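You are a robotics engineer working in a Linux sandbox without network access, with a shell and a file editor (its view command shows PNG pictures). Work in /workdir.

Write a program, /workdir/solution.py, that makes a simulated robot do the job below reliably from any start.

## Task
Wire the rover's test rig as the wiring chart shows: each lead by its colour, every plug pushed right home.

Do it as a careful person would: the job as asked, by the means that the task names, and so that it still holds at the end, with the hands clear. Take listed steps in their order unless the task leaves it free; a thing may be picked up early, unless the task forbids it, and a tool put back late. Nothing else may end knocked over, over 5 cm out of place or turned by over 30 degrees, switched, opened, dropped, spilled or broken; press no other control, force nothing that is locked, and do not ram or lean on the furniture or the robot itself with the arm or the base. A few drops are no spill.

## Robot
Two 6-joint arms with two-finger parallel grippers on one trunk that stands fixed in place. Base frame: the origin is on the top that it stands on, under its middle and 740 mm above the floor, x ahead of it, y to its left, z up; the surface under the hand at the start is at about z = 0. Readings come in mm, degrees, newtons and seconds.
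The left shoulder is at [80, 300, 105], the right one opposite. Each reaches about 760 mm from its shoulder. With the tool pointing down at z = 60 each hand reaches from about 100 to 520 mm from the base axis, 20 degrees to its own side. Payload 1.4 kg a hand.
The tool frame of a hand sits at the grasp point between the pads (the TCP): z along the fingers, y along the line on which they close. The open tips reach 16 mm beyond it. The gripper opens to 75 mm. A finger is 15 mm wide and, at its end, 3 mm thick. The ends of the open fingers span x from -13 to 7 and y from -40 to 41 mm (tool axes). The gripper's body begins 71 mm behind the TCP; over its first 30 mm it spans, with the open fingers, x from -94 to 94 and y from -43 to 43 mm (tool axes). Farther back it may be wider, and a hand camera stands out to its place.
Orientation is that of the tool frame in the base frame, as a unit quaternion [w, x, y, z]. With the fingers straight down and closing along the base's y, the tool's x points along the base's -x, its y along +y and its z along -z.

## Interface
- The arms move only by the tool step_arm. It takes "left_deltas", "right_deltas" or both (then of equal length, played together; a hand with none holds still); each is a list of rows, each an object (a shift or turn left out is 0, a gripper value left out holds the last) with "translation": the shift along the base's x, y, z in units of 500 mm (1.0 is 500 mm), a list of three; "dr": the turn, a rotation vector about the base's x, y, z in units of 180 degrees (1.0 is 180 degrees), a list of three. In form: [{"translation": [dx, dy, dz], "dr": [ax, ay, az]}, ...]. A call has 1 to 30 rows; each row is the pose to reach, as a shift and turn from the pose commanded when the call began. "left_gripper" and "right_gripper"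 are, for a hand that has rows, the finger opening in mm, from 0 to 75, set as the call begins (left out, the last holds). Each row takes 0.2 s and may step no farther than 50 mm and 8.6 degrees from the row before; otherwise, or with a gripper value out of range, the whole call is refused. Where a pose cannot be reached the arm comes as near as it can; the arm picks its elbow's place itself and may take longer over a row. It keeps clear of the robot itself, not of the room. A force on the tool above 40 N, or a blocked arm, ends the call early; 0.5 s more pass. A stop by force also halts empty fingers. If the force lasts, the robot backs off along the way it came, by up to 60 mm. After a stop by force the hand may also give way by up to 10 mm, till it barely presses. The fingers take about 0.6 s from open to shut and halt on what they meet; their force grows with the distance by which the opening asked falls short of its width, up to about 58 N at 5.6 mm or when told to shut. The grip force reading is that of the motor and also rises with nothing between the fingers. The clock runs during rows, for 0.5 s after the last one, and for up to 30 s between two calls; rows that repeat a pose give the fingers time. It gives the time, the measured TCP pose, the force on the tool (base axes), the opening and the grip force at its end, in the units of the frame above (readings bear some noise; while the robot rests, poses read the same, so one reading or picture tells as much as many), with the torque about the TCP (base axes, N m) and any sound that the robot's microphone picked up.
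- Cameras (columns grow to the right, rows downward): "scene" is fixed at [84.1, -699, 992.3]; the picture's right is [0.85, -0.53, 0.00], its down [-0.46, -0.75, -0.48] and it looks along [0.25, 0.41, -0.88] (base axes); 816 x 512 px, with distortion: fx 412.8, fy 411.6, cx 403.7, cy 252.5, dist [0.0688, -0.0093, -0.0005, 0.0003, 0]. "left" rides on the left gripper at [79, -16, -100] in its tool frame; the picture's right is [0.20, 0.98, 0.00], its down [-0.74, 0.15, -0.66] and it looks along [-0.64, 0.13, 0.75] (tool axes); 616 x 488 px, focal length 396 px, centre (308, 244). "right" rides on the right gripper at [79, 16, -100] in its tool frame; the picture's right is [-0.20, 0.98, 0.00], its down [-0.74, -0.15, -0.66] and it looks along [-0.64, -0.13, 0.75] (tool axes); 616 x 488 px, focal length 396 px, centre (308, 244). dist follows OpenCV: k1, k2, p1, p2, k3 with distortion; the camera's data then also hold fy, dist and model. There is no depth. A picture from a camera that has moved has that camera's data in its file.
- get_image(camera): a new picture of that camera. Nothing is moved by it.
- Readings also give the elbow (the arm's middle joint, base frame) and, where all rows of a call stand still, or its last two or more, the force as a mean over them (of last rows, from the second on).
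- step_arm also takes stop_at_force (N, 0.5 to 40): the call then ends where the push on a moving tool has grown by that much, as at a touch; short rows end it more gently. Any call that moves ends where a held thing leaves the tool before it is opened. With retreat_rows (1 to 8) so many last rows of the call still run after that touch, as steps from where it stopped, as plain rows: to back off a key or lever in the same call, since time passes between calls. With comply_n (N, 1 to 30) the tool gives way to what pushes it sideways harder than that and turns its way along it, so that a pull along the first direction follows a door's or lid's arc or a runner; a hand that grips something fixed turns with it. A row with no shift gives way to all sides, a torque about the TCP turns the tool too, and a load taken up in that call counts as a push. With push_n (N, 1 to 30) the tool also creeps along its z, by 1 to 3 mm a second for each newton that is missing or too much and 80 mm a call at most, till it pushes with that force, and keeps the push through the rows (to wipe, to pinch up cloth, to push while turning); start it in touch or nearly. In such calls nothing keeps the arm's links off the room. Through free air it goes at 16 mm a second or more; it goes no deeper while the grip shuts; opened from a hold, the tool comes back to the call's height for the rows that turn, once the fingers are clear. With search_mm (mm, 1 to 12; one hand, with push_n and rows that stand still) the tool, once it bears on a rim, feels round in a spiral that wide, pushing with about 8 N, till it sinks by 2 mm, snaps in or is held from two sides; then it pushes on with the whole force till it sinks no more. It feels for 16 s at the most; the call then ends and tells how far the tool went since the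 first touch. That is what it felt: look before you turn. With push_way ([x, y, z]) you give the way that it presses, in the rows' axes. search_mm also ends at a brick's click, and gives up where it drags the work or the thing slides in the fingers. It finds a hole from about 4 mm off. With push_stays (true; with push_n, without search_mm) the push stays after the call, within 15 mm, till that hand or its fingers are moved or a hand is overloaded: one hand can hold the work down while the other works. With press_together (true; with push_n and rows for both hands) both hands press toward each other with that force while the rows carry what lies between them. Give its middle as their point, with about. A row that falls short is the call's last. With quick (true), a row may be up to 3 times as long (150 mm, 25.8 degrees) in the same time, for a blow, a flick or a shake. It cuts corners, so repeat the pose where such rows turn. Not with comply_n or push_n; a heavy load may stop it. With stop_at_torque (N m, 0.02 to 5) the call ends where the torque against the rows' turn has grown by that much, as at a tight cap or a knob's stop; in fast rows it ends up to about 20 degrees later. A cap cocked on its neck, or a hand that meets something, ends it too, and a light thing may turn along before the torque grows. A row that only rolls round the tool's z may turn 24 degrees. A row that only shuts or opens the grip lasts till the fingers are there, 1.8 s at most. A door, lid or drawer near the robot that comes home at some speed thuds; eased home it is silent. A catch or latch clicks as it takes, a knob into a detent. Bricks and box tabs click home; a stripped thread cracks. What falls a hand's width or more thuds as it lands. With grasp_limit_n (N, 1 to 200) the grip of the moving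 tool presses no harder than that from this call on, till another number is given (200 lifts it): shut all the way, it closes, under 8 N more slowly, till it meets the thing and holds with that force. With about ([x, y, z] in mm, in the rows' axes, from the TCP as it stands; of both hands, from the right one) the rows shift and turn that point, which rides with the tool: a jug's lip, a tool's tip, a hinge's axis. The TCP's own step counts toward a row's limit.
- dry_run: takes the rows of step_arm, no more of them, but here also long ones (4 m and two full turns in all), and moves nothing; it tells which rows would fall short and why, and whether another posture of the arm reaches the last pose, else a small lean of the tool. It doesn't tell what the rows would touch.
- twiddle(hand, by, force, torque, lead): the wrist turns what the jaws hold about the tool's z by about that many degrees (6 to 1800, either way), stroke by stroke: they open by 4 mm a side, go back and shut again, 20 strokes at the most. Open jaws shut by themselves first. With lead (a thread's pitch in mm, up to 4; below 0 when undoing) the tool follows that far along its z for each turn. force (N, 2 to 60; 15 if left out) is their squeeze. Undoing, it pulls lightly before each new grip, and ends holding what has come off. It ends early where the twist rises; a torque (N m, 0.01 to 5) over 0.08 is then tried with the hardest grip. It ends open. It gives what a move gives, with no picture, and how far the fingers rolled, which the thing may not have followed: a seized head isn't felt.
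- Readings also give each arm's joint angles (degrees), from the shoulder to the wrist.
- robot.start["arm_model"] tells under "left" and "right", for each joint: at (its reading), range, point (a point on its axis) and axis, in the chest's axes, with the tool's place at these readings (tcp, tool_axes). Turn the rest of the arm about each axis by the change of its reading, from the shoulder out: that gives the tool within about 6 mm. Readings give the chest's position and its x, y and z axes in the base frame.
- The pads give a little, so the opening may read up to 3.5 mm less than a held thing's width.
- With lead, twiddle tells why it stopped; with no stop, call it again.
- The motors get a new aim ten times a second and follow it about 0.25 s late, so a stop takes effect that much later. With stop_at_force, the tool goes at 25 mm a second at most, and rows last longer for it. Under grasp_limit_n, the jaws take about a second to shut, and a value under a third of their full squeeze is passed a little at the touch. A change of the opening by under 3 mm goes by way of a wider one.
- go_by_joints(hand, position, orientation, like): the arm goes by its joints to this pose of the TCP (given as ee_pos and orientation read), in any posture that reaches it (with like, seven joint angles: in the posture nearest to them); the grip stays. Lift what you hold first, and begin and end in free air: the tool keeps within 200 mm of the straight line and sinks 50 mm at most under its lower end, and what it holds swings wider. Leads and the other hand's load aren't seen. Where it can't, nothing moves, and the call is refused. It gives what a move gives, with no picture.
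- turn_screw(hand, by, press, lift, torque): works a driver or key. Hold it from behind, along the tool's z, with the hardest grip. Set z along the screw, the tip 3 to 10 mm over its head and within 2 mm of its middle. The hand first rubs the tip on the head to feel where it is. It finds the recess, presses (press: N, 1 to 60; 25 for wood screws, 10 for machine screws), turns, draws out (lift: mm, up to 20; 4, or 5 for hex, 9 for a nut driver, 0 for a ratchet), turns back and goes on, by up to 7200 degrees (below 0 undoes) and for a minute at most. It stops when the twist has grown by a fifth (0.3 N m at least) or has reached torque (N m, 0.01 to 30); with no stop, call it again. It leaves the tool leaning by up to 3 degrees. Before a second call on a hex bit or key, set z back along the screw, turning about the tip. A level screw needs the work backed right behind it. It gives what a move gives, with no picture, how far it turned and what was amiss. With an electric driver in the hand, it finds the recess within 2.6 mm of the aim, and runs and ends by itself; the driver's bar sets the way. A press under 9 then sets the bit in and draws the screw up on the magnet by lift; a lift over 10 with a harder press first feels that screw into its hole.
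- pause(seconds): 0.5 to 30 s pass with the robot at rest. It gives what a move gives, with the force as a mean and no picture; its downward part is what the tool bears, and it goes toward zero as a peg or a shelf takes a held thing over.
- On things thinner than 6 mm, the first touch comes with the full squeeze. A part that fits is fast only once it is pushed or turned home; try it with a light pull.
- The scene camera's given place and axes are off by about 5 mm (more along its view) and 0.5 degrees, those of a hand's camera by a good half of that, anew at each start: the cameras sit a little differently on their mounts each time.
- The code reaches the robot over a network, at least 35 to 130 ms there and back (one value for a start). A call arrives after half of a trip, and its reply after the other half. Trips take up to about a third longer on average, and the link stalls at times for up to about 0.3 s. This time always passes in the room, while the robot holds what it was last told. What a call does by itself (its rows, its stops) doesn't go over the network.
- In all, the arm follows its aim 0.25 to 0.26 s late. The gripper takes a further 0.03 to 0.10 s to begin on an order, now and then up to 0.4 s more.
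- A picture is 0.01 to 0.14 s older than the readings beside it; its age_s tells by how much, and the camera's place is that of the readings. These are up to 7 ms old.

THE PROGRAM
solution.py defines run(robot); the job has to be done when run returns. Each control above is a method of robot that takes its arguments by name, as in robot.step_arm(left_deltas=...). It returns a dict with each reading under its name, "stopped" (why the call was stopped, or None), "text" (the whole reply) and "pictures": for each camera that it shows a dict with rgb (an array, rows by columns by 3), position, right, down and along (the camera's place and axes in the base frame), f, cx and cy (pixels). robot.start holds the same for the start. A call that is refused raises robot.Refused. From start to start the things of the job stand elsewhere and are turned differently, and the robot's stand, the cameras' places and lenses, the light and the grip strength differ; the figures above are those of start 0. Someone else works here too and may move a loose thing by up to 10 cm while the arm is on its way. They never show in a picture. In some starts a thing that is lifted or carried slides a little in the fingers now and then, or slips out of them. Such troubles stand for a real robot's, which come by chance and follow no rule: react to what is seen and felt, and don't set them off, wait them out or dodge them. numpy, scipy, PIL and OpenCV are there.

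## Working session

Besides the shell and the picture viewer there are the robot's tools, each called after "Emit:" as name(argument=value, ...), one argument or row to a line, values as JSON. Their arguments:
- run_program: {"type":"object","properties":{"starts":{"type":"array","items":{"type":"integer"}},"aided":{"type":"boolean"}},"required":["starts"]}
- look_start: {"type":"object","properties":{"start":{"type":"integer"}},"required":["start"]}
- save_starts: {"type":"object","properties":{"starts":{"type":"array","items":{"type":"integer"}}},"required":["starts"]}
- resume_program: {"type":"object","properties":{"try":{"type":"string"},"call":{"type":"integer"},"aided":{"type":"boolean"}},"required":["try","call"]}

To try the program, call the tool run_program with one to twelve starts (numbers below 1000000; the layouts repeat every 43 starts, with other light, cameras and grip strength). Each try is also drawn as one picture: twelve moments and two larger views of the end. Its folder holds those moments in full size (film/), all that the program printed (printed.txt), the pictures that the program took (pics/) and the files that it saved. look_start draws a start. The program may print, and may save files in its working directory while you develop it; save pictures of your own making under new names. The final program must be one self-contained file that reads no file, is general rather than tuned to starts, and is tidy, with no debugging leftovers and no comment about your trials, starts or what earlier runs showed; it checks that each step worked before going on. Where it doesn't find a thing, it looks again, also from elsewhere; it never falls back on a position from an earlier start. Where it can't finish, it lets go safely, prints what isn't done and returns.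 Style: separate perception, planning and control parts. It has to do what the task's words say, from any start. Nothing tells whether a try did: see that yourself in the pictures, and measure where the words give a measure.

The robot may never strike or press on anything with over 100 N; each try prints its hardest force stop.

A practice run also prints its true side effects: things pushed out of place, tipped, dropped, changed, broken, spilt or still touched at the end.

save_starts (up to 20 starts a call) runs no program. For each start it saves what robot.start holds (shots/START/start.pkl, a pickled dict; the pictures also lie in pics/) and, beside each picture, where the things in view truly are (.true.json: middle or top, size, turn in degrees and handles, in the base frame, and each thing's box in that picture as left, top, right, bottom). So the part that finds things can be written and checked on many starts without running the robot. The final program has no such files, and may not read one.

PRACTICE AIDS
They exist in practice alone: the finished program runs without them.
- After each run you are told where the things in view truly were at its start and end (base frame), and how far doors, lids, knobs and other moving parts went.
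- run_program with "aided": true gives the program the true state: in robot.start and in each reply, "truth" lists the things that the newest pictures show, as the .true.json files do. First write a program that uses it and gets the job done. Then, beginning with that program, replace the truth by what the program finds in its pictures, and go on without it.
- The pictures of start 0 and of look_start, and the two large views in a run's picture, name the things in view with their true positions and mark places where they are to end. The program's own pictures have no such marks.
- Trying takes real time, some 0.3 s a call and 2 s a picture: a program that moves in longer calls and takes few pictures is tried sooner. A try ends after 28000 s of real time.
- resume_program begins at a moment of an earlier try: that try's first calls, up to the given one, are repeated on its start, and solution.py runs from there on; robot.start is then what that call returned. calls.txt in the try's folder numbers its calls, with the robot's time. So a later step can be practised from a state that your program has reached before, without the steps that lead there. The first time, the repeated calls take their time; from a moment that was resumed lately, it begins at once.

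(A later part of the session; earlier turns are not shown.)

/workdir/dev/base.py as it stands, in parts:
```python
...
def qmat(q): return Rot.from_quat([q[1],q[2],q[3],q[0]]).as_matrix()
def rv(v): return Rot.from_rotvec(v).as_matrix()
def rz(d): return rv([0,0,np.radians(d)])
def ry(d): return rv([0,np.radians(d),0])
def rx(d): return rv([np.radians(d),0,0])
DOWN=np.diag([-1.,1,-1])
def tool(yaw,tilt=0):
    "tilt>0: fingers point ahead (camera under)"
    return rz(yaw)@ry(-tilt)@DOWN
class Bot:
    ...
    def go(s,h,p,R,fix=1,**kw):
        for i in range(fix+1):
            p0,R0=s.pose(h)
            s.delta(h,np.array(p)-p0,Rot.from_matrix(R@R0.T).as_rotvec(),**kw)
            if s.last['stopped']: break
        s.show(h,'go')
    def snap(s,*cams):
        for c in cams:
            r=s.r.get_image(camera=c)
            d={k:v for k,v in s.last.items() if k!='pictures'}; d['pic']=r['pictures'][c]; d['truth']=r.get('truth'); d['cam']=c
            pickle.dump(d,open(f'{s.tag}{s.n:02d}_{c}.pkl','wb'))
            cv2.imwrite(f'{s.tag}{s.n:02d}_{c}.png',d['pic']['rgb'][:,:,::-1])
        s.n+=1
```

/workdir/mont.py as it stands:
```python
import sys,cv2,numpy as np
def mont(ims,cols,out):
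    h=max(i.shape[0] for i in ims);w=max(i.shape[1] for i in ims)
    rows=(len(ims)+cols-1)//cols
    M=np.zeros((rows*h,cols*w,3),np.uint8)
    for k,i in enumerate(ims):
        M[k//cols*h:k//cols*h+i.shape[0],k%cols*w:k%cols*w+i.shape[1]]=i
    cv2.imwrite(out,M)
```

```bash
cd /workdir; ls runs/004_start12 runs/004_start12/*/; head -c 3500 runs/004_start12/printed.txt | cut -c1-900; cat runs/004_start12/calls.txt | head -20
```

```text
runs/004_start12:
calls.txt
e00_scene.pkl
e00_scene.png
e01_right.pkl
e01_right.png
e02_right.pkl
e02_right.png
e03_right.pkl
e03_right.png
e04_right.pkl
e04_right.png
e05_right.pkl
e05_right.png
e06_right.pkl
e06_right.png
e07_right.pkl
e07_right.png
e08_right.pkl
e08_right.png
e08_scene.pkl
e08_scene.png
e09_left.pkl
e09_left.png
e09_scene.pkl
e09_scene.png
e10_left.pkl
e10_left.png
e10_scene.pkl
e10_scene.png
e11_left.pkl
e11_left.png
e11_scene.pkl
e11_scene.png
film
film.png
pics
printed.txt
solution.py

runs/004_start12/film/:
00_0s.png
01_1s.png
02_8s.png
03_13s.png
04_19s.png
05_21s.png
06_21s.png
07_28s.png
08_29s.png
09_33s.png
10_36s.png
11_36s.png

runs/004_start12/pics/:
000_left.json
000_left.png
000_right.json
000_right.png
000_scene.json
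000_scene.png
002_scene.json
002_scene.png
005_right.json
005_right.png
008_right.json
008_right.png
012_right.json
012_right.png
015_right.json
015_right.png
019_right.json
019_right.png
022_right.json
022_right.png
025_right.json
025_right.png
029_right.json
029_right.png
030_scene.json
030_scene.png
036_left.json
036_left.png
037_scene.json
037_scene.png
040_left.json
040_left.png
041_scene.json
041_scene.png
044_left.json
044_left.png
045_scene.json
045_scene.png
/workdir/runs/004_start12 ['.link', 'solution.py', 'printed.txt', 'pics'] True 2
dict_keys(['stopped', 'text', 'time', 'left_ee_pos', 'left_orientation', 'left_contact_force', 'left_ft_torque', 'left_gripper_width', 'left_finger_force', 'left_joint angles', 'left_elbow', 'right_ee_pos', 'right_orientation', 'right_contact_force', 'right_ft_torque', 'right_gripper_width', 'right_finger_force', 'right_joint angles', 'right_elbow', 'chest position', 'chest axes', 'truth', 'pictures', 'arm_model']) [{'name': 'yellow patch lead', 'centre': [338.0, 108.0, 3.0], 'corners': [[207.0, 108.0, 6.0], [207.0, 108.0, 6.0], [467.0, 111.0, 6.0], [467.0, 111.0, 6.0]], 'top_z': 6.0}, {'name': 'yellow jack plug', 'centre': [184.0, 108.0, 6.0], 'size': [12.0, 12.0, 50.0], 'yaw': -90.0, 'tilt': 90, 'foot_top_z': [-1.0, 13.0]}, {'name': 'yellow jack plug', 'centre': [490.0, 112.0, 6.0], 'size': [12.0, 12.0, 50.0], 'yaw': -88.0, 'tilt': 90, 'foot_top_z': [-1.0, 13.0]}, {'name': 'red patch l
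go t 1.3 right [198.8, -493.1, 173.2] [-0.004, -0.002, 1.0, 0.0] F [-1.6, 0.3, -3.5] T [-0.1, -0.03, 0.09] w 75.0 0.2 q [-46.3, -0.2, 0.0, 93.9, 86.6, 90.4, -46.5] stop None []
0.5865442752838135
dict_keys(['stopped', 'text', 'time', 'left_ee_pos', 'left_orientation', 'left_contact_force', 'left_ft_torque', 'left_gripper_width', 'left_finger_force', 'left_joint angles', 'left_elbow', 'right_ee_pos', 'right_orientation', 'right_contact_force', 'right_ft_torque', 'right_gripper_width', 'right_finger_force', 'right_joint angles', 'right_elbow', 'right hand out of reach, app
1 1.3 s step_arm
2 1.5 s get_image
3 2.4 s step_arm
4 3.2 s step_arm
5 3.4 s get_image
6 4.9 s step_arm
7 5.9 s step_arm
8 6.1 s get_image
9 7.7 s step_arm
10 8.6 s step_arm
11 8.8 s get_image
12 10.2 s step_arm
13 11.0 s step_arm
14 11.2 s get_image
15 12.5 s step_arm
16 13.3 s step_arm
17 13.5 s get_image
18 14.6 s step_arm
19 15.4 s step_arm
20 15.6 s get_image
```

```bash
cd /workdir; cat > m.py <<'E'
import sys,glob,cv2
from mont import mont
# usage: m.py cols scale files...
cols=int(sys.argv[1]);k=float(sys.argv[2]);ims=[]
for f in sys.argv[3:]:
    i=cv2.imread(f); i=cv2.resize(i,None,fx=k,fy=k,interpolation=cv2.INTER_AREA if k<1 else cv2.INTER_CUBIC)
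    cv2.putText(i,f.split('/')[-1][:-4],(5,15),0,0.5,(0,255,255),1); ims.append(i)
mont(ims,cols,'v/m.png')
E
python3 m.py 3 1 runs/004_start12/e0[2-8]_right.png runs/004_start12/e1[01]_left.png
```

```text
(no output)
```

View /workdir/v/m.png

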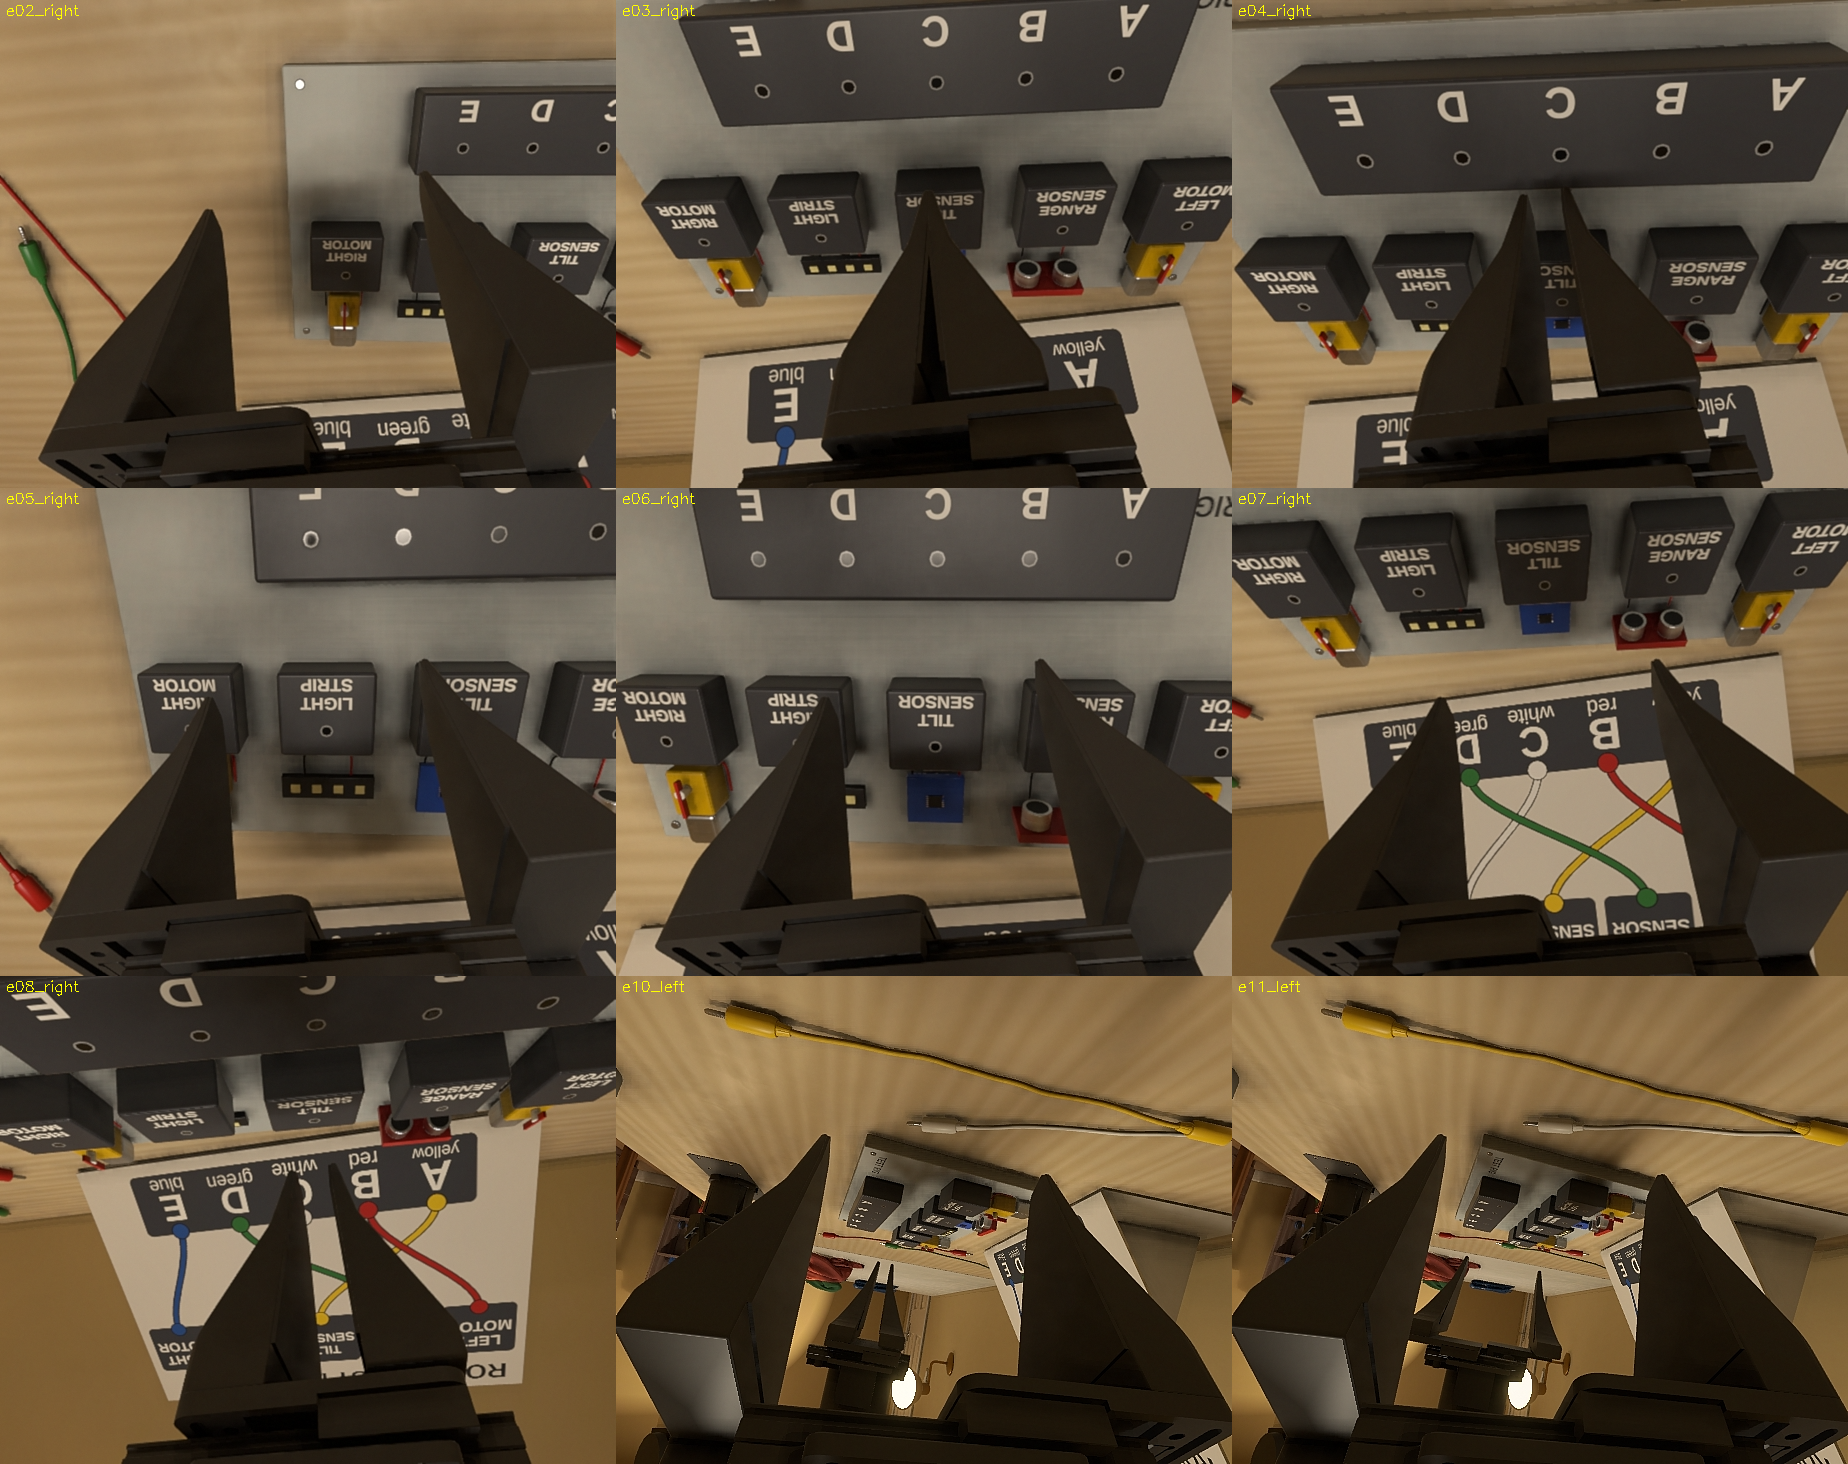

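```bash
cd /workdir; cat > dev/cal1.py <<'E'
import sys; sys.path.insert(0,'dev')
from base import *
from scipy.optimize import least_squares
np.set_printoptions(precision=2,suppress=True,linewidth=200)
D='runs/004_start12/'
# manual socket pixel picks (A..E, L,Rg,T,Li,Ri)
off={2:(0,0),3:(616,0),4:(1232,0),5:(0,488),6:(616,488),7:(1232,488),8:(0,976)}
obs={2:{4:(463,148),3:(532,148),2:(603,148),9:(345,275)},
3:{4:(762,91),3:(849,87),2:(936,83),1:(1025,79),0:(1116,74),9:(704,243),8:(821,238),6:(1064,231),5:(1187,226)},
4:{4:(1365,161),3:(1462,158),2:(1561,155),1:(1661,151),0:(1764,148),9:(1303,307),8:(1431,305),7:(1562,302),6:(1696,300),5:(1833,297)},
5:{4:(311,539),3:(403,537),2:(499,535),1:(598,532),8:(326,731)},
6:{4:(758,559),3:(846,559),2:(937,559),1:(1029,559),0:(1124,558),9:(666,742),7:(935,747),5:(1221,753)},
7:{9:(1294,600),8:(1418,593),7:(1545,586),6:(1672,579),5:(1800,571)},
8:{4:(84,1047),3:(200,1036),2:(316,1025),1:(432,1014),0:(548,1003),9:(58,1146),8:(187,1133),7:(314,1121),6:(442,1109)}}
data={}
for k,o in obs.items():
    d=pickle.load(open(D+f'e{k:02d}_right.pkl','rb')); g=d['pic']['rgb'].astype(float).mean(2)
    pts={}
    for i,(x,y) in o.items():
        x-=off[k][0];y-=off[k][1]
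        # refine by symmetry
        best=None
        for dx in np.arange(-2,2.01,.1):
            for dy in np.arange(-2,2.01,.1):
                w=cv2.getRectSubPix(g.astype(np.float32),(21,21),(x+dx,y+dy)); e=((w-w[::-1,::-1])**2).sum()
                if best is None or e<best[0]: best=(e,x+dx,y+dy)
        pts[i]=best[1:]
    data[k]=(d,pts)
def model(m):
    s1,s2,dv=36,m[0],m[1]
    return np.array([[(i-2)*s1,0,0] for i in range(5)]+[[(i-2)*s2,dv,m[2]] for i in range(5)])
Rrig=rz(-96); prig=np.array([339,-196,0.])+Rrig@[0,-45,35]
def res(x):
    M=model(x[:3]); r=[]
    for n,(k,(d,pts)) in enumerate(data.items()):
        p=d['pic']; R=np.array([p['right'],p['down'],p['along']]).T; c=p['position']
        e=x[3+6*n:9+6*n]; R=rv(e[:3])@R; c=c+e[3:]
        for i,uv in pts.items():
            q=R.T@(Rrig@M[i]+prig-c); r+=list(q[:2]/q[2]*p['f']+[p['cx']-.5,p['cy']-.5]-uv)
        r+=list(e[:3]*1)+list(e[3:]*.005)
    return np.array(r)
s=least_squares(res,np.r_[64,80,0,np.zeros(6*len(data))])
print(s.x[:3],np.abs(s.fun).max(),s.fun.std())
for n,(k,(d,pts)) in enumerate(data.items()):
    e=s.x[3+6*n:9+6*n]; c=d['pic']['position']; t=np.array(d['right_ee_pos'])
    print(k,np.degrees(e[:3]),e[3:],'tcp err',rv(e[:3])@(t-c)+c+e[3:]-t,d['right_joint angles'])
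    p=d['pic'];R=np.array([p['right'],p['down'],p['along']]).T; Rt=qmat(d['right_orientation'])
print(Rt.T@(c-t),Rt.T@R)
pickle.dump((data,s.x),open('dev/cal1.pkl','wb'))
E
python3 dev/cal1.py; python3 m.py 2 1 runs/004_start12/e{08,09,10,11}_scene.png
```

```text
[66.28 82.42  0.89] 1.420774991415044 0.24412156504414342
2 [-0.37 -0.87  4.  ] [ 9.39 -8.11 -0.88] tcp err [12.16 -4.99  0.05] [-6.3, 6.4, 0.0, 99.2, 87.3, 92.1, -6.5]
3 [-1.06 -1.47  3.88] [ 5.57 -8.89 -3.75] tcp err [ 9.06 -5.23 -1.41] [20.2, 6.9, 0.0, 102.4, 69.8, 90.0, 20.9]
4 [-0.91 -1.47  3.77] [ 7.24 -8.54 -4.36] tcp err [10.76 -4.89 -2.09] [20.9, 6.8, 0.0, 110.9, 62.5, 90.0, 21.5]
5 [ 0.07 -2.01  4.  ] [ 7.23 -6.59 -2.15] tcp err [12.45 -3.4  -0.64] [6.1, 27.0, 0.0, 85.4, 86.8, 88.5, 6.0]
6 [ 0.18 -2.09  4.18] [ 7.47 -8.5  -3.35] tcp err [12.73 -4.88 -1.77] [16.5, 29.6, 0.0, 81.8, 86.8, 84.5, 14.4]
7 [-1.77 -0.41  3.42] [ 4.93 -9.07 -3.72] tcp err [ 6.29 -4.69 -2.49] [22.3, -4.3, 0.0, 105.7, 60.1, 97.7, 21.6]
8 [-3.24 -0.7   2.7 ] [ 6.6  -9.14 -8.2 ] tcp err [ 7.54 -4.46 -5.86] [33.8, -28.4, 0.0, 139.4, 32.0, 112.0, 27.1]
[ 77.21  15.64 -99.7 ] [[-0.21 -0.74 -0.65]
 [ 0.98 -0.15 -0.14]
 [ 0.   -0.66  0.75]]
```

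View /workdir/v/m.png

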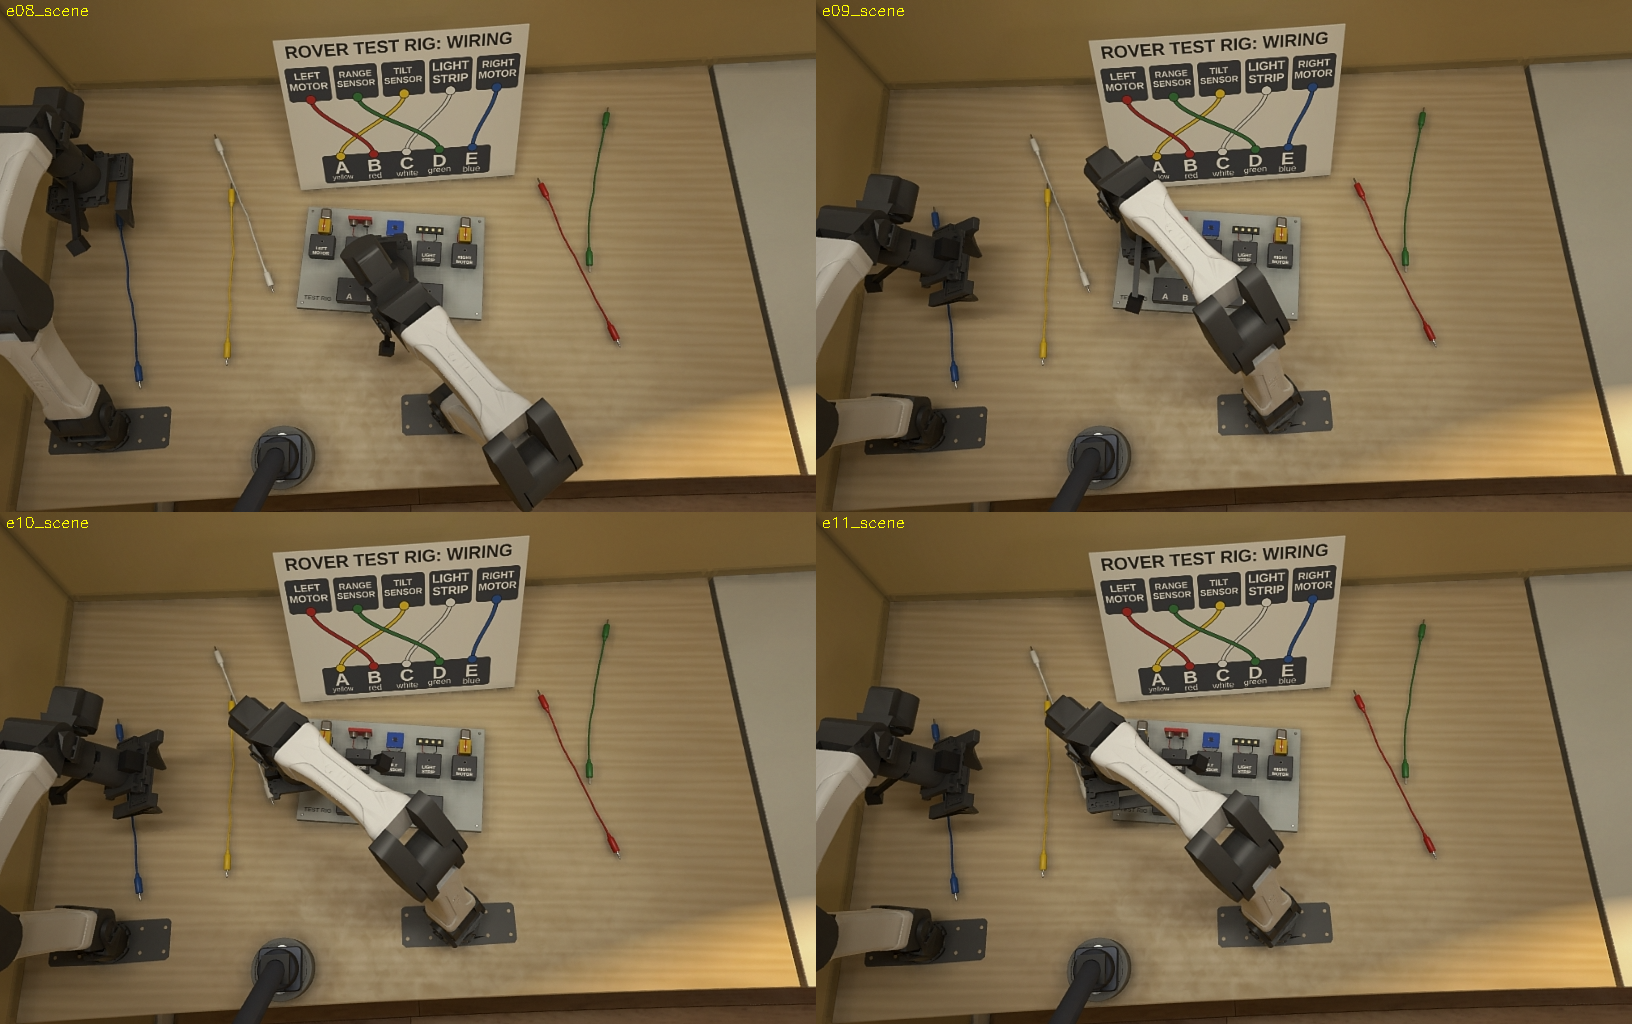

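```bash
cd /workdir; cat > dev/rect.py <<'E'
import sys; sys.path.insert(0,'dev')
from base import *
data,x=pickle.load(open('dev/cal1.pkl','rb'))
Rrig=rz(-96); prig=np.array([339,-196,0.])+Rrig@[0,-45,35]
ims=[]
for n,(k,(d,pts)) in enumerate(data.items()):
  for z in ([0] if k in (3,4,6) else [0,-23] if k==2 else []):
    p=d['pic']; R=np.array([p['right'],p['down'],p['along']]).T; c=p['position']; e=x[3+6*n:9+6*n]; R=rv(e[:3])@R; c=c+e[3:]
    U,V=np.meshgrid(np.arange(-180,180,.4),np.arange(160,-80,-.4))
    q=(np.stack([U,V,U*0+z],-1)@Rrig.T+prig-c)@R
    im=cv2.remap(p['rgb'][:,:,::-1],(q[...,0]/q[...,2]*p['f']+p['cx']-.5).astype('f4'),(q[...,1]/q[...,2]*p['f']+p['cy']-.5).astype('f4'),cv2.INTER_CUBIC)
    for u in range(-160,180,20): cv2.line(im,(int((u+180)/.4),0),(int((u+180)/.4),8),(0,255,0));cv2.putText(im,str(u),(int((u+180)/.4)-10,20),0,.35,(0,255,0))
    for v in range(-60,160,20): cv2.line(im,(0,int((160-v)/.4)),(8,int((160-v)/.4)),(0,255,0));cv2.putText(im,str(v),(10,int((160-v)/.4)+4),0,.35,(0,255,0))
    ims.append(im)
sys.path.insert(0,'.')
from mont import mont
mont(ims[:4],2,'v/m.png')
E
python3 dev/rect.py
cat > dev/kin.py <<'E'
class Kin:
    """Closed-form kinematics; joints: base, shoulder, elbow, wrist pitch, wrist yaw, roll."""
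    def __init__(s,start,h):
        m=start['arm_model'][h]; k=[0,1,3,4,5,6]
        ch=np.array(start['chest position']); ch=np.array([0,0,105.])
        s.ax=np.array(m['axis'])[k]; s.ax/=np.linalg.norm(s.ax,axis=1)[:,None]; s.pt=np.array(m['point'])[k]+ch; s.at=np.array(m['at'])[k]
        s.rng=np.array(m['range'])[k]; s.tcp=np.array(m['tcp'])+ch; s.R=np.array(m['tool_axes']).T
    def fk(s,q):
        p=s.tcp.copy();R=s.R.copy()
        for i in range(5,-1,-1):
            r=rv(s.ax[i]*np.radians(q[i]-s.at[i])); p=r@(p-s.pt[i])+s.pt[i]; R=r@R
        return p,R
E
python3 - <<'E'
import sys; sys.path.insert(0,'/workdir/dev')
from base import *
exec(open('/workdir/dev/kin.py').read())
np.set_printoptions(precision=2,suppress=True,linewidth=200)
for s in [0,1,12,38]:
  d=pickle.load(open(f'/workdir/shots/{s}/start.pkl','rb'))
  for h in ['left','right']:
    K=Kin(d,h); q0=np.array([0,0,90,90,90,0.])
    P=K.pt.copy();A=K.ax.copy()
    for i in range(5,-1,-1):
        r=rv(K.ax[i]*np.radians(q0[i]-K.at[i]))
        P[i+1:]=(P[i+1:]-K.pt[i])@r.T+K.pt[i];A[i+1:]=A[i+1:]@r.T
    p,R=K.fk(q0)
    if s==0: print(A, K.rng.T)
    print(s,h,P.ravel(),p,R.ravel())
    Rt=qmat(d[h+'_orientation']);pc=d['pictures'][h]
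    print('   cam',Rt.T@(pc['position']-d[h+'_ee_pos']),Rt.T@pc['along'],Rt.T@pc['right'])
E
```

```text
[[ 0.  0. -1.]
 [ 0.  1.  0.]
 [ 0.  1.  0.]
 [ 0.  1.  0.]
 [ 1. -0.  0.]
 [-0. -0.  1.]] [[-148.  -88.    2.  -88.    2. -118.]
 [ 173.  118.  175.   88.  178.  118.]]
0 left [ 60.   300.    64.1   80.   300.02 105.    80.01 299.94 368.99 325.04 299.96 429.   364.5  299.99 355.05 325.03 299.96 319.7 ] [281.07 300.04 188.71] [-1.  0.  0.  0.  1.  0. -0.  0. -1.]
   cam [ 79.07 -17.29 -99.77] [-0.64  0.13  0.75] [0.2  0.98 0.  ]
[[ 0.  0.  1.]
 [-0.  1.  0.]
 [-0.  1. -0.]
 [-0.  1. -0.]
 [-1. -0. -0.]
 [ 0. -0. -1.]] [[-148.  -88.    2.  -88.    2. -118.]
 [ 173.  118.  175.   88.  178.  118.]]
0 right [  60.   -300.     64.1    79.95 -299.97  105.     80.05 -299.97  369.02  325.03 -300.    429.01  364.48 -299.99  355.09  324.97 -299.99  319.7 ] [ 281.07 -300.05  188.78] [-1. -0.  0. -0.  1. -0. -0. -0. -1.]
   cam [  77.77   15.47 -100.46] [-0.64 -0.13  0.75] [-0.2   0.98  0.  ]
1 left [ 60.   300.    64.1   79.95 300.01 105.    79.97 299.95 369.05 325.02 299.96 428.99 364.52 300.06 355.   324.99 300.08 319.69] [280.98 300.11 188.72] [-1. -0. -0. -0.  1.  0.  0.  0. -1.]
   cam [ 78.73 -17.29 -99.9 ] [-0.64  0.13  0.75] [ 0.2   0.98 -0.  ]
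1 right [  60.   -300.     64.1    80.   -299.98  105.     80.02 -300.    369.05  325.05 -300.03  429.04  364.48 -299.97  355.03  325.   -299.99  319.72] [ 280.93 -300.    188.7 ] [-1.  0. -0.  0.  1. -0.  0. -0. -1.]
   cam [  77.58   15.45 -100.97] [-0.64 -0.13  0.75] [-0.2   0.98  0.  ]
12 left [ 60.   300.    64.1   80.   299.93 105.    80.04 299.93 369.02 324.97 299.94 429.03 364.53 299.99 355.07 325.04 300.04 319.72] [280.96 300.04 188.74] [-1.  0. -0.  0.  1.  0.  0.  0. -1.]
   cam [ 78.7  -17.43 -99.83] [-0.64  0.13  0.75] [ 0.2   0.98 -0.  ]
12 right [  60.   -300.     64.1    80.02 -299.96  105.     79.95 -300.02  369.08  324.95 -300.    429.09  364.52 -300.    355.1   324.97 -300.02  319.78] [ 281.06 -300.06  188.75] [-1. -0.  0. -0.  1. -0. -0. -0. -1.]
   cam [  77.94   15.23 -100.74] [-0.64 -0.14  0.75] [-0.2   0.98  0.  ]
38 left [ 60.   300.    64.1   80.   300.   105.    80.   300.02 369.03 325.01 299.93 429.07 364.46 300.01 355.01 324.98 299.95 319.76] [280.99 300.01 188.77] [-1.  0.  0.  0.  1. -0. -0.  0. -1.]
   cam [  77.63  -16.19 -100.05] [-0.64  0.13  0.75] [0.2  0.98 0.  ]
38 right [  60.   -300.     64.1    80.04 -299.96  105.     79.97 -299.92  368.97  325.   -300.    429.07  364.5  -300.02  355.06  325.03 -299.98  319.77] [ 281.03 -300.01  188.72] [-1.  0. -0.  0.  1. -0.  0. -0. -1.]
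   cam [  78.05   16.99 -100.84] [-0.64 -0.13  0.75] [-0.2   0.98  0.  ]
```

View /workdir/v/m.png

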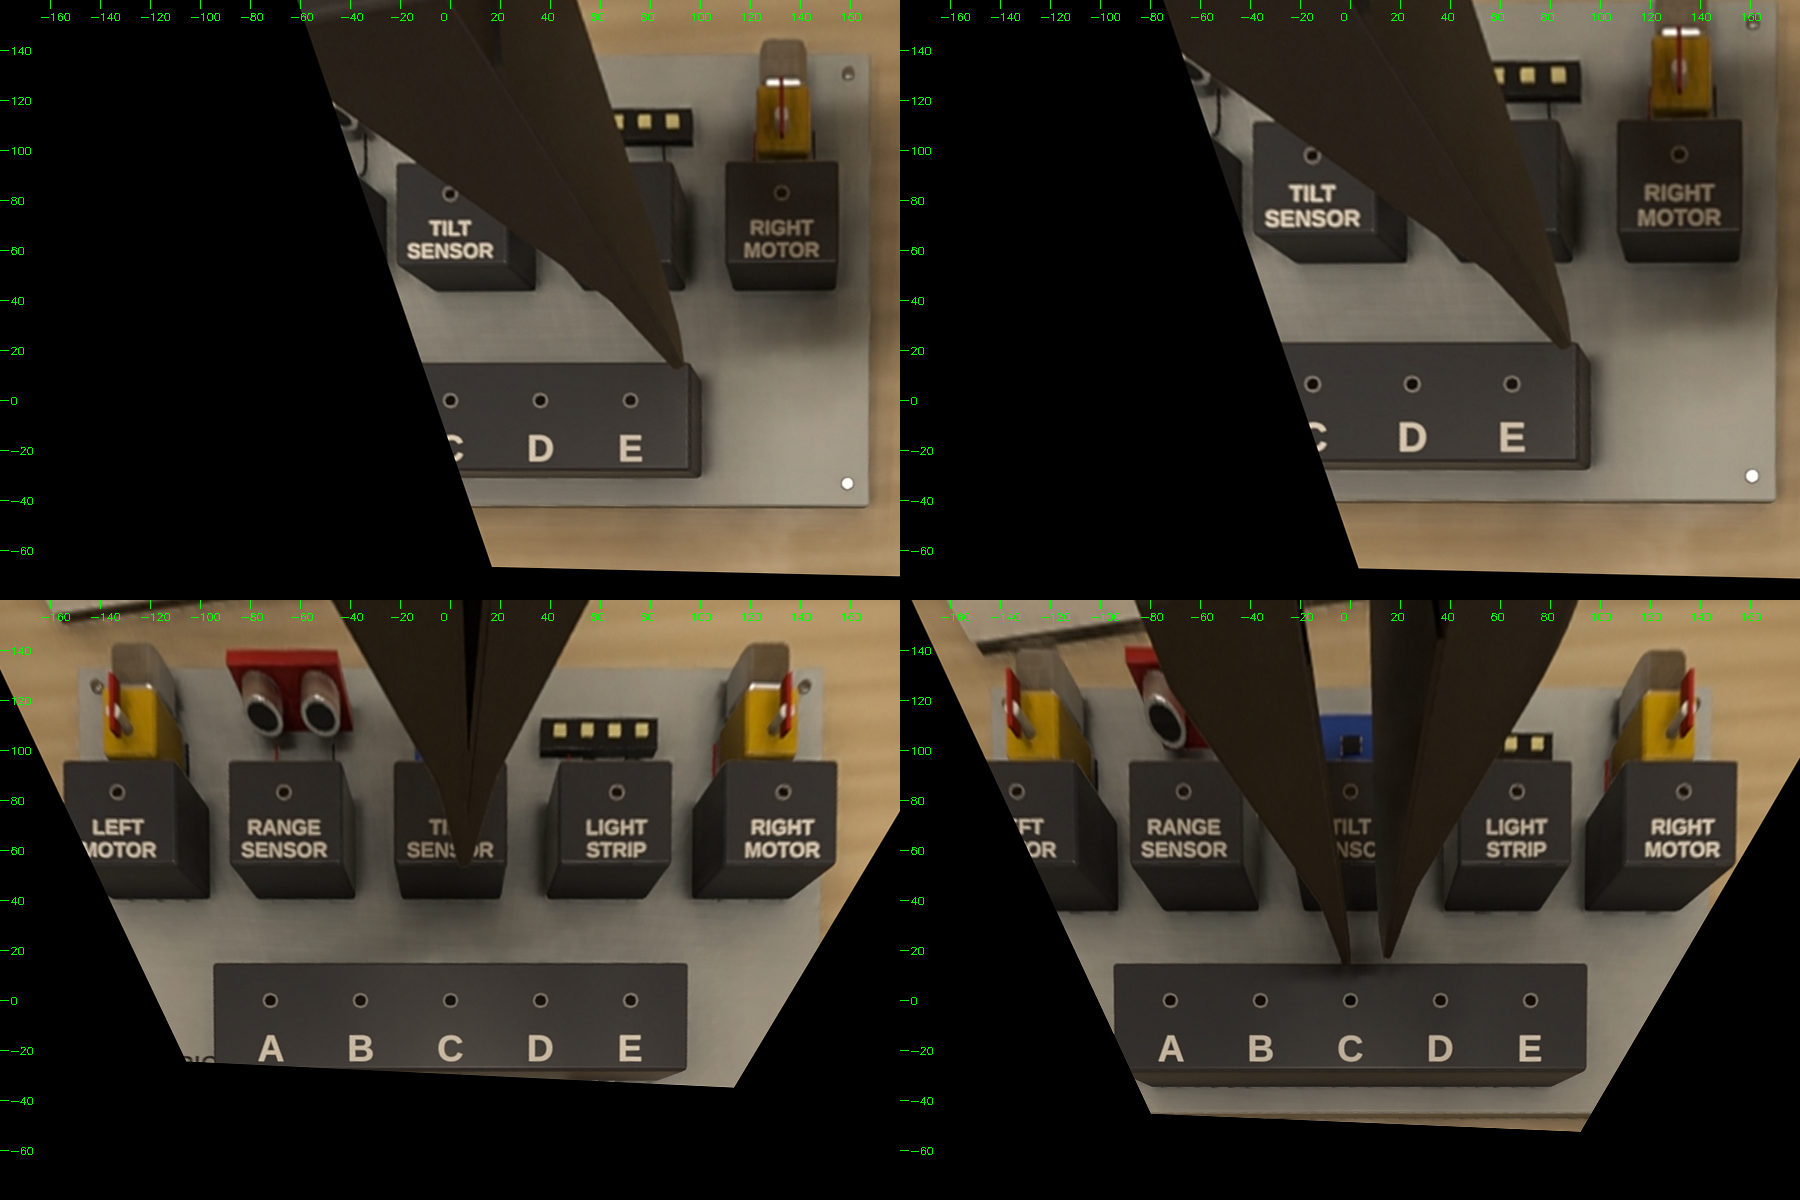

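```bash
cd /workdir; cat > dev/kin.py <<'E'
LO=np.array([-148,-88,2,-88,2,-118.]);HI=np.array([173,118,175,88,178,118.])
def ik(h,p,R):
    sg=1 if h=='right' else -1
    W=np.asarray(p,float)-44*R[:,0]-166.3*R[:,2]-[60,-300*sg,0]
    az=np.degrees(np.arctan2(W[1],W[0])); R1=rz(-az)@R; z=R1[:,2]
    b=np.degrees(np.arcsin(z[1])); ph=np.degrees(np.arctan2(-z[0],-z[2]))
    M=rx(-b)@ry(-ph)@R1@DOWN; c=np.degrees(np.arctan2(M[1,0],M[0,0]))
    dx=np.hypot(W[0],W[1])+74*np.sin(np.radians(ph))-20; dz=W[2]+74*np.cos(np.radians(ph))-105
    D=np.hypot(dx,dz); L1,L2=264,252.24; th=np.degrees(np.arctan2(dx,dz))
    if D>L1+L2: return None
    q2=th-np.degrees(np.arccos((L1*L1+D*D-L2*L2)/(2*L1*D))); tf=th+np.degrees(np.arccos((L2*L2+D*D-L1*L1)/(2*L2*D)))
    q3=tf-76.24+90-q2
    return np.array([sg*az,q2,q3,ph-q2-q3+180,90-sg*b,-sg*c])
def fk(h,q):
    sg=1 if h=='right' else -1
    A=rz(sg*q[0]); p=np.array([60,-300*sg,105.])+A@[20,0,0]
    p=p+A@ry(q[1])@[0,0,264]+A@ry(q[1]+q[2]-90)@[245,0,60]
    B=A@ry(q[1]+q[2]+q[3]-180); p=p+B@[0,0,-74]
    R=B@rx(sg*(90-q[4]))@rz(-sg*q[5])@DOWN
    return p+R@[44,0,166.3],R
E
python3 - <<'E'
import sys; sys.path.insert(0,'/workdir/dev')
from base import *
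exec(open('/workdir/dev/kin.py').read())
np.set_printoptions(precision=1,suppress=True,linewidth=200)
d=pickle.load(open('/workdir/runs/004_start12/e11_left.pkl','rb'))
for h in ['left','right']:
    print(ik(h,d[h+'_ee_pos'],qmat(d[h+'_orientation'])),d[h+'_joint angles'],fk(h,np.array(d[h+'_joint angles'])[[0,1,3,4,5,6]])[0],d[h+'_ee_pos'])
for t in [0,15,30,40,50,60,70]:
    print('tilt',t)
    for r in [60,100,150,200,250,300,400,500,550,600,650,700]:
        o=[]
        for yaw,tl in [(0,t),(0,-t),(90,t),(90,-t)]:
            q=ik('right',[60+r,-300,10],tool(yaw,tl)); o.append('   -   ' if q is None else '%7.0f'%np.minimum(q-LO,HI-q).min())
        print(r,*o,end=' |')
    print()
E
cat > dev/e2.py <<'E'
def run(robot):
    b=Bot(robot)
    b.go('right',[300,-300,130],tool(0,0),grip=12)
    b.go('right',[260,-20,100],tool(0,0),grip=12)
    b.go('left',[260,150,140],tool(-90,45)); b.snap('left')
    b.go('left',[270,120,110],tool(-90,45)); b.snap('left')
    b.go('right',[300,-300,130],tool(0,0),grip=30)
    b.go('left',[330,230,120],tool(0,0)); 
    # red near plug at (186,-589), pin toward yaw -162
    b.go('right',[260,-520,100],tool(18,0)); b.snap('right')
    b.go('right',[190,-588,60],tool(18,-15)); b.snap('right')
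    b.go('right',[190,-588,30],tool(18,-25)); b.snap('right','scene')
E
cat dev/base.py dev/kin.py dev/e2.py > solution.py
```

```text
[  9.5  -8.4 114.7  67.4  54.9 -79.9] [9.5, -8.3, 0.0, 114.6, 67.5, 54.9, -80.0] [298.3 199.1 120.6] [298.2, 199.0, 120.7]
[ 45.6  14.7  88.5  76.   90.1 -45.2] [45.6, 14.8, 0.0, 88.5, 76.0, 90.0, -45.3] [300.4 -99.2 121.6] [300.5, -99.2, 122.1]
tilt 0
60      19      19      16      16 |100      25      25      20      20 |150      33      33      27      27 |200      40      40      35      35 |250      39      39      38      38 |300      36      36      36      36 |400      23      23      30      30 |500    -       -          8       8 |550    -       -       -       -    |600    -       -       -       -    |650    -       -       -       -    |700    -       -       -       -    |
tilt 15
60      15      25      13      18 |100      17      30      20      21 |150      23      30      27      28 |200      31      28      28      37 |250      41      24      28      39 |300      52      18      28      37 |400      46      -3      28      28 |500      30    -          7       6 |550    -       -       -       -    |600    -       -       -       -    |650    -       -       -       -    |700    -       -       -       -    |
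tilt 30
60       1      25     -13      21 |100      11      24       1      25 |150      13      20       9      32 |200      19      15      13      35 |250      27       9      16      35 |300      37       1      18      33 |400      60    -         21      25 |500      59    -          3      -2 |550      51    -       -       -    |600      16    -       -       -    |650    -       -       -       -    |700    -       -       -       -    |
tilt 40
60     -62      22     -30      24 |100      -2      19     -16      28 |150       7      14      -4      31 |200      11       7       2      32 |250      17      -1       7      31 |300      26     -11      10      29 |400      48    -         15      20 |500      75    -         -3    -    |550      71    -       -       -    |600      58    -       -       -    |650    -       -       -       -    |700    -       -       -       -    |
tilt 50
60     -62      19     -41      26 |100     -22      14     -29      26 |150       0       7     -18      27 |200       3      -0     -10      27 |250       8     -10      -4      26 |300      16     -24       1      24 |400      37    -          7      15 |500      63    -       -       -    |550      78    -       -       -    |600      72    -       -       -    |650      53    -       -       -    |700    -       -       -       -    |
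tilt 60
60     -62      15     -48      24 |100     -62       9     -40      23 |150     -26       1     -30      22 |200      -5      -8     -23      21 |250      -2     -19     -16      19 |300       6     -38     -11      16 |400      28    -         -3       6 |500      52    -       -       -    |550      66    -       -       -    |600      73    -       -       -    |650      65    -       -       -    |700      42    -       -       -    |
tilt 70
60     -62      11     -54      21 |100     -62       4     -48      19 |150     -55      -5     -42      17 |200     -28     -15     -36      14 |250     -12     -28     -31      10 |300      -2    -        -26       6 |400      20    -        -18      -7 |500      40    -       -       -    |550      46    -       -       -    |600      53    -       -       -    |650      62    -       -       -    |700      55    -       -       -    |
```

Emit:
run_program(
  starts=[12],
  aided=true,
)

```text
start 12: the program ran to its end; ended at 29 s after 24 calls; force stops 0; side effects: none; picture: runs/005_start12/film.png
truly, at the start (base frame, mm): yellow patch lead middle [338.0, 108.0, 3.0]; yellow jack plug middle [184.0, 108.0, 6.0], turned -90.0 degrees; yellow jack plug middle [490.0, 112.0, 6.0], turned -88.0 degrees; red patch lead middle [331.0, -541.0, 3.0]; red jack plug middle [186.0, -589.0, 6.0], turned -72.0 degrees; red jack plug middle [477.0, -494.0, 6.0], turned -72.0 degrees; white patch lead middle [457.0, 88.0, 3.0]; white jack plug middle [314.0, 36.0, 6.0], turned -70.0 degrees; white jack plug middle [601.0, 142.0, 6.0], turned -70.0 degrees; green patch lead middle [478.0, -595.0, 3.0]; green jack plug middle [328.0, -564.0, 6.0], turned -96.0 degrees; green jack plug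 middle [625.0, -636.0, 6.0], turned -106.0 degrees; blue patch lead middle [301.0, 290.0, 3.0]; blue jack plug middle [151.0, 260.0, 6.0], turned -78.0 degrees; blue jack plug middle [451.0, 322.0, 6.0], turned -78.0 degrees; test rig middle [339.0, -196.0, 22.0], turned -96.0 degrees
truly, at the end (base frame, mm): yellow patch lead middle [338.0, 108.0, 3.0]; yellow jack plug middle [184.0, 108.0, 6.0], turned -90.0 degrees; yellow jack plug middle [490.0, 112.0, 6.0], turned -88.0 degrees; red patch lead middle [331.0, -541.0, 3.0]; red jack plug middle [186.0, -589.0, 6.0], turned -72.0 degrees; red jack plug middle [477.0, -494.0, 6.0], turned -72.0 degrees; white patch lead middle [457.0, 88.0, 3.0]; white jack plug middle [314.0, 36.0, 6.0], turned -70.0 degrees; white jack plug middle [601.0, 142.0, 6.0], turned -70.0 degrees; green patch lead middle [478.0, -595.0, 3.0]; green jack plug middle [328.0, -564.0, 6.0], turned -96.0 degrees; green jack plug middle [625.0, -636.0, 6.0], turned -106.0 degrees; blue patch lead middle [301.0, 290.0, 3.0]; blue jack plug middle [151.0, 260.0, 6.0], turned -78.0 degrees; test rig middle [339.0, -196.0, 22.0], turned -96.0 degrees
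go t 2.9 right [303.3, -299.2, 130.4] [0.007, 0.011, 1.0, 0.001] F [-6.1, -1.7, -4.2] T [0.07, -0.13, 0.08] w 12.3 0.1 q [-0.1, 2.6, 0.0, 100.7, 76.0, 89.9, 1.2] stop None []
go t 6.2 right [260.8, -18.5, 107.2] [-0.002, 0.006, 1.0, 0.004] F [0.3, -2.0, 2.0] T [0.0, 0.16, 0.08] w 12.3 0.1 q [48.7, 22.3, 0.0, 82.0, 75.7, 89.5, 49.4] stop None []
go t 10.9 left [259.3, 149.0, 139.7] [0.268, 0.66, 0.647, -0.272] F [4.7, 1.4, 2.9] T [0.17, 0.11, 0.1] w 75.1 0.1 q [17.9, -18.2, 0.0, 121.1, 60.8, 47.5, -66.8] stop None []
go t 13.1 left [271.1, 119.6, 105.5] [0.271, 0.652, 0.654, -0.272] F [-1.2, 2.8, -1.3] T [-0.07, 0.08, -0.09] w 75.1 0.1 q [23.9, -14.6, 0.0, 127.0, 45.4, 49.5, -57.7] stop None []
go t 16.6 right [300.2, -300.6, 124.5] [-0.003, -0.011, 1.0, -0.003] F [-0.7, 1.6, -3.4] T [0.02, -0.1, -0.06] w 30.1 0.0 q [0.3, 2.9, 0.0, 101.8, 75.6, 90.4, -0.9] stop None []
go t 21.0 left [332.1, 228.5, 120.6] [0.001, -0.005, 1.0, 0.003] F [-1.4, -0.8, -1.1] T [-0.08, -0.06, -0.07] w 75.1 0.0 q [12.8, 11.4, 0.0, 93.1, 75.6, 90.4, 13.4] stop None []
go t 23.9 right [257.6, -522.6, 101.3] [-0.002, -0.163, 0.987, 0.004] F [-5.2, 3.2, -2.3] T [0.0, 0.14, -0.09] w 30.1 0.1 q [-41.2, 10.5, 0.0, 98.5, 71.4, 89.9, -59.9] stop None []
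go t 26.3 right [191.9, -588.5, 60.5] [-0.128, -0.159, 0.979, -0.021] F [1.4, 0.7, 3.5] T [0.1, -0.08, -0.1] w 30.1 0.0 q [-50.9, 18.1, 0.0, 102.3, 64.8, 103.9, -68.6] stop None []
go t 28.3 right [189.4, -590.5, 29.7] [-0.22, -0.153, 0.963, -0.039] F [-0.4, -2.3, 3.3] T [0.17, 0.01, 0.08] w 30.1 0.0 q [-47.2, 25.6, 0.0, 104.1, 61.3, 113.5, -63.0] stop None []
```

```bash
cd /workdir; cat > dev/side.py <<'E'
import sys; sys.path.insert(0,'dev')
from base import *
sys.path.insert(0,'.')
from mont import mont
ims=[]
for k in (0,1):
    d=pickle.load(open(f'runs/005_start12/e0{k}_left.pkl','rb'));p=d['pic']
    R=np.array([p['right'],p['down'],p['along']]).T; c=p['position']
    Rt=qmat(d['right_orientation']);t=np.array(d['right_ee_pos'])
    U,V=np.meshgrid(np.arange(120,-120,-.4),np.arange(-140,60,.4))
    q=(np.stack([U,U*0+6,V],-1)@Rt.T+t-c)@R
    im=cv2.remap(cv2.convertScaleAbs(p['rgb'][:,:,::-1],alpha=2),(q[...,0]/q[...,2]*p['f']+p['cx']-.5).astype('f4'),(q[...,1]/q[...,2]*p['f']+p['cy']-.5).astype('f4'),cv2.INTER_CUBIC)
    for u in range(-100,120,20):
        for v in range(-120,60,20): cv2.circle(im,(int((120-u)/.4),int((v+140)/.4)),1 if u or v else 3,(0,255,0),-1)
    ims.append(im)
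for k in (2,3,4): ims.append(cv2.imread(f'runs/005_start12/e0{k}_right.png'))
ims.insert(2,cv2.imread('runs/005_start12/e01_left.png'))
mont(ims,3,'v/m.png')
E
python3 dev/side.py
```

```text
(no output)
```

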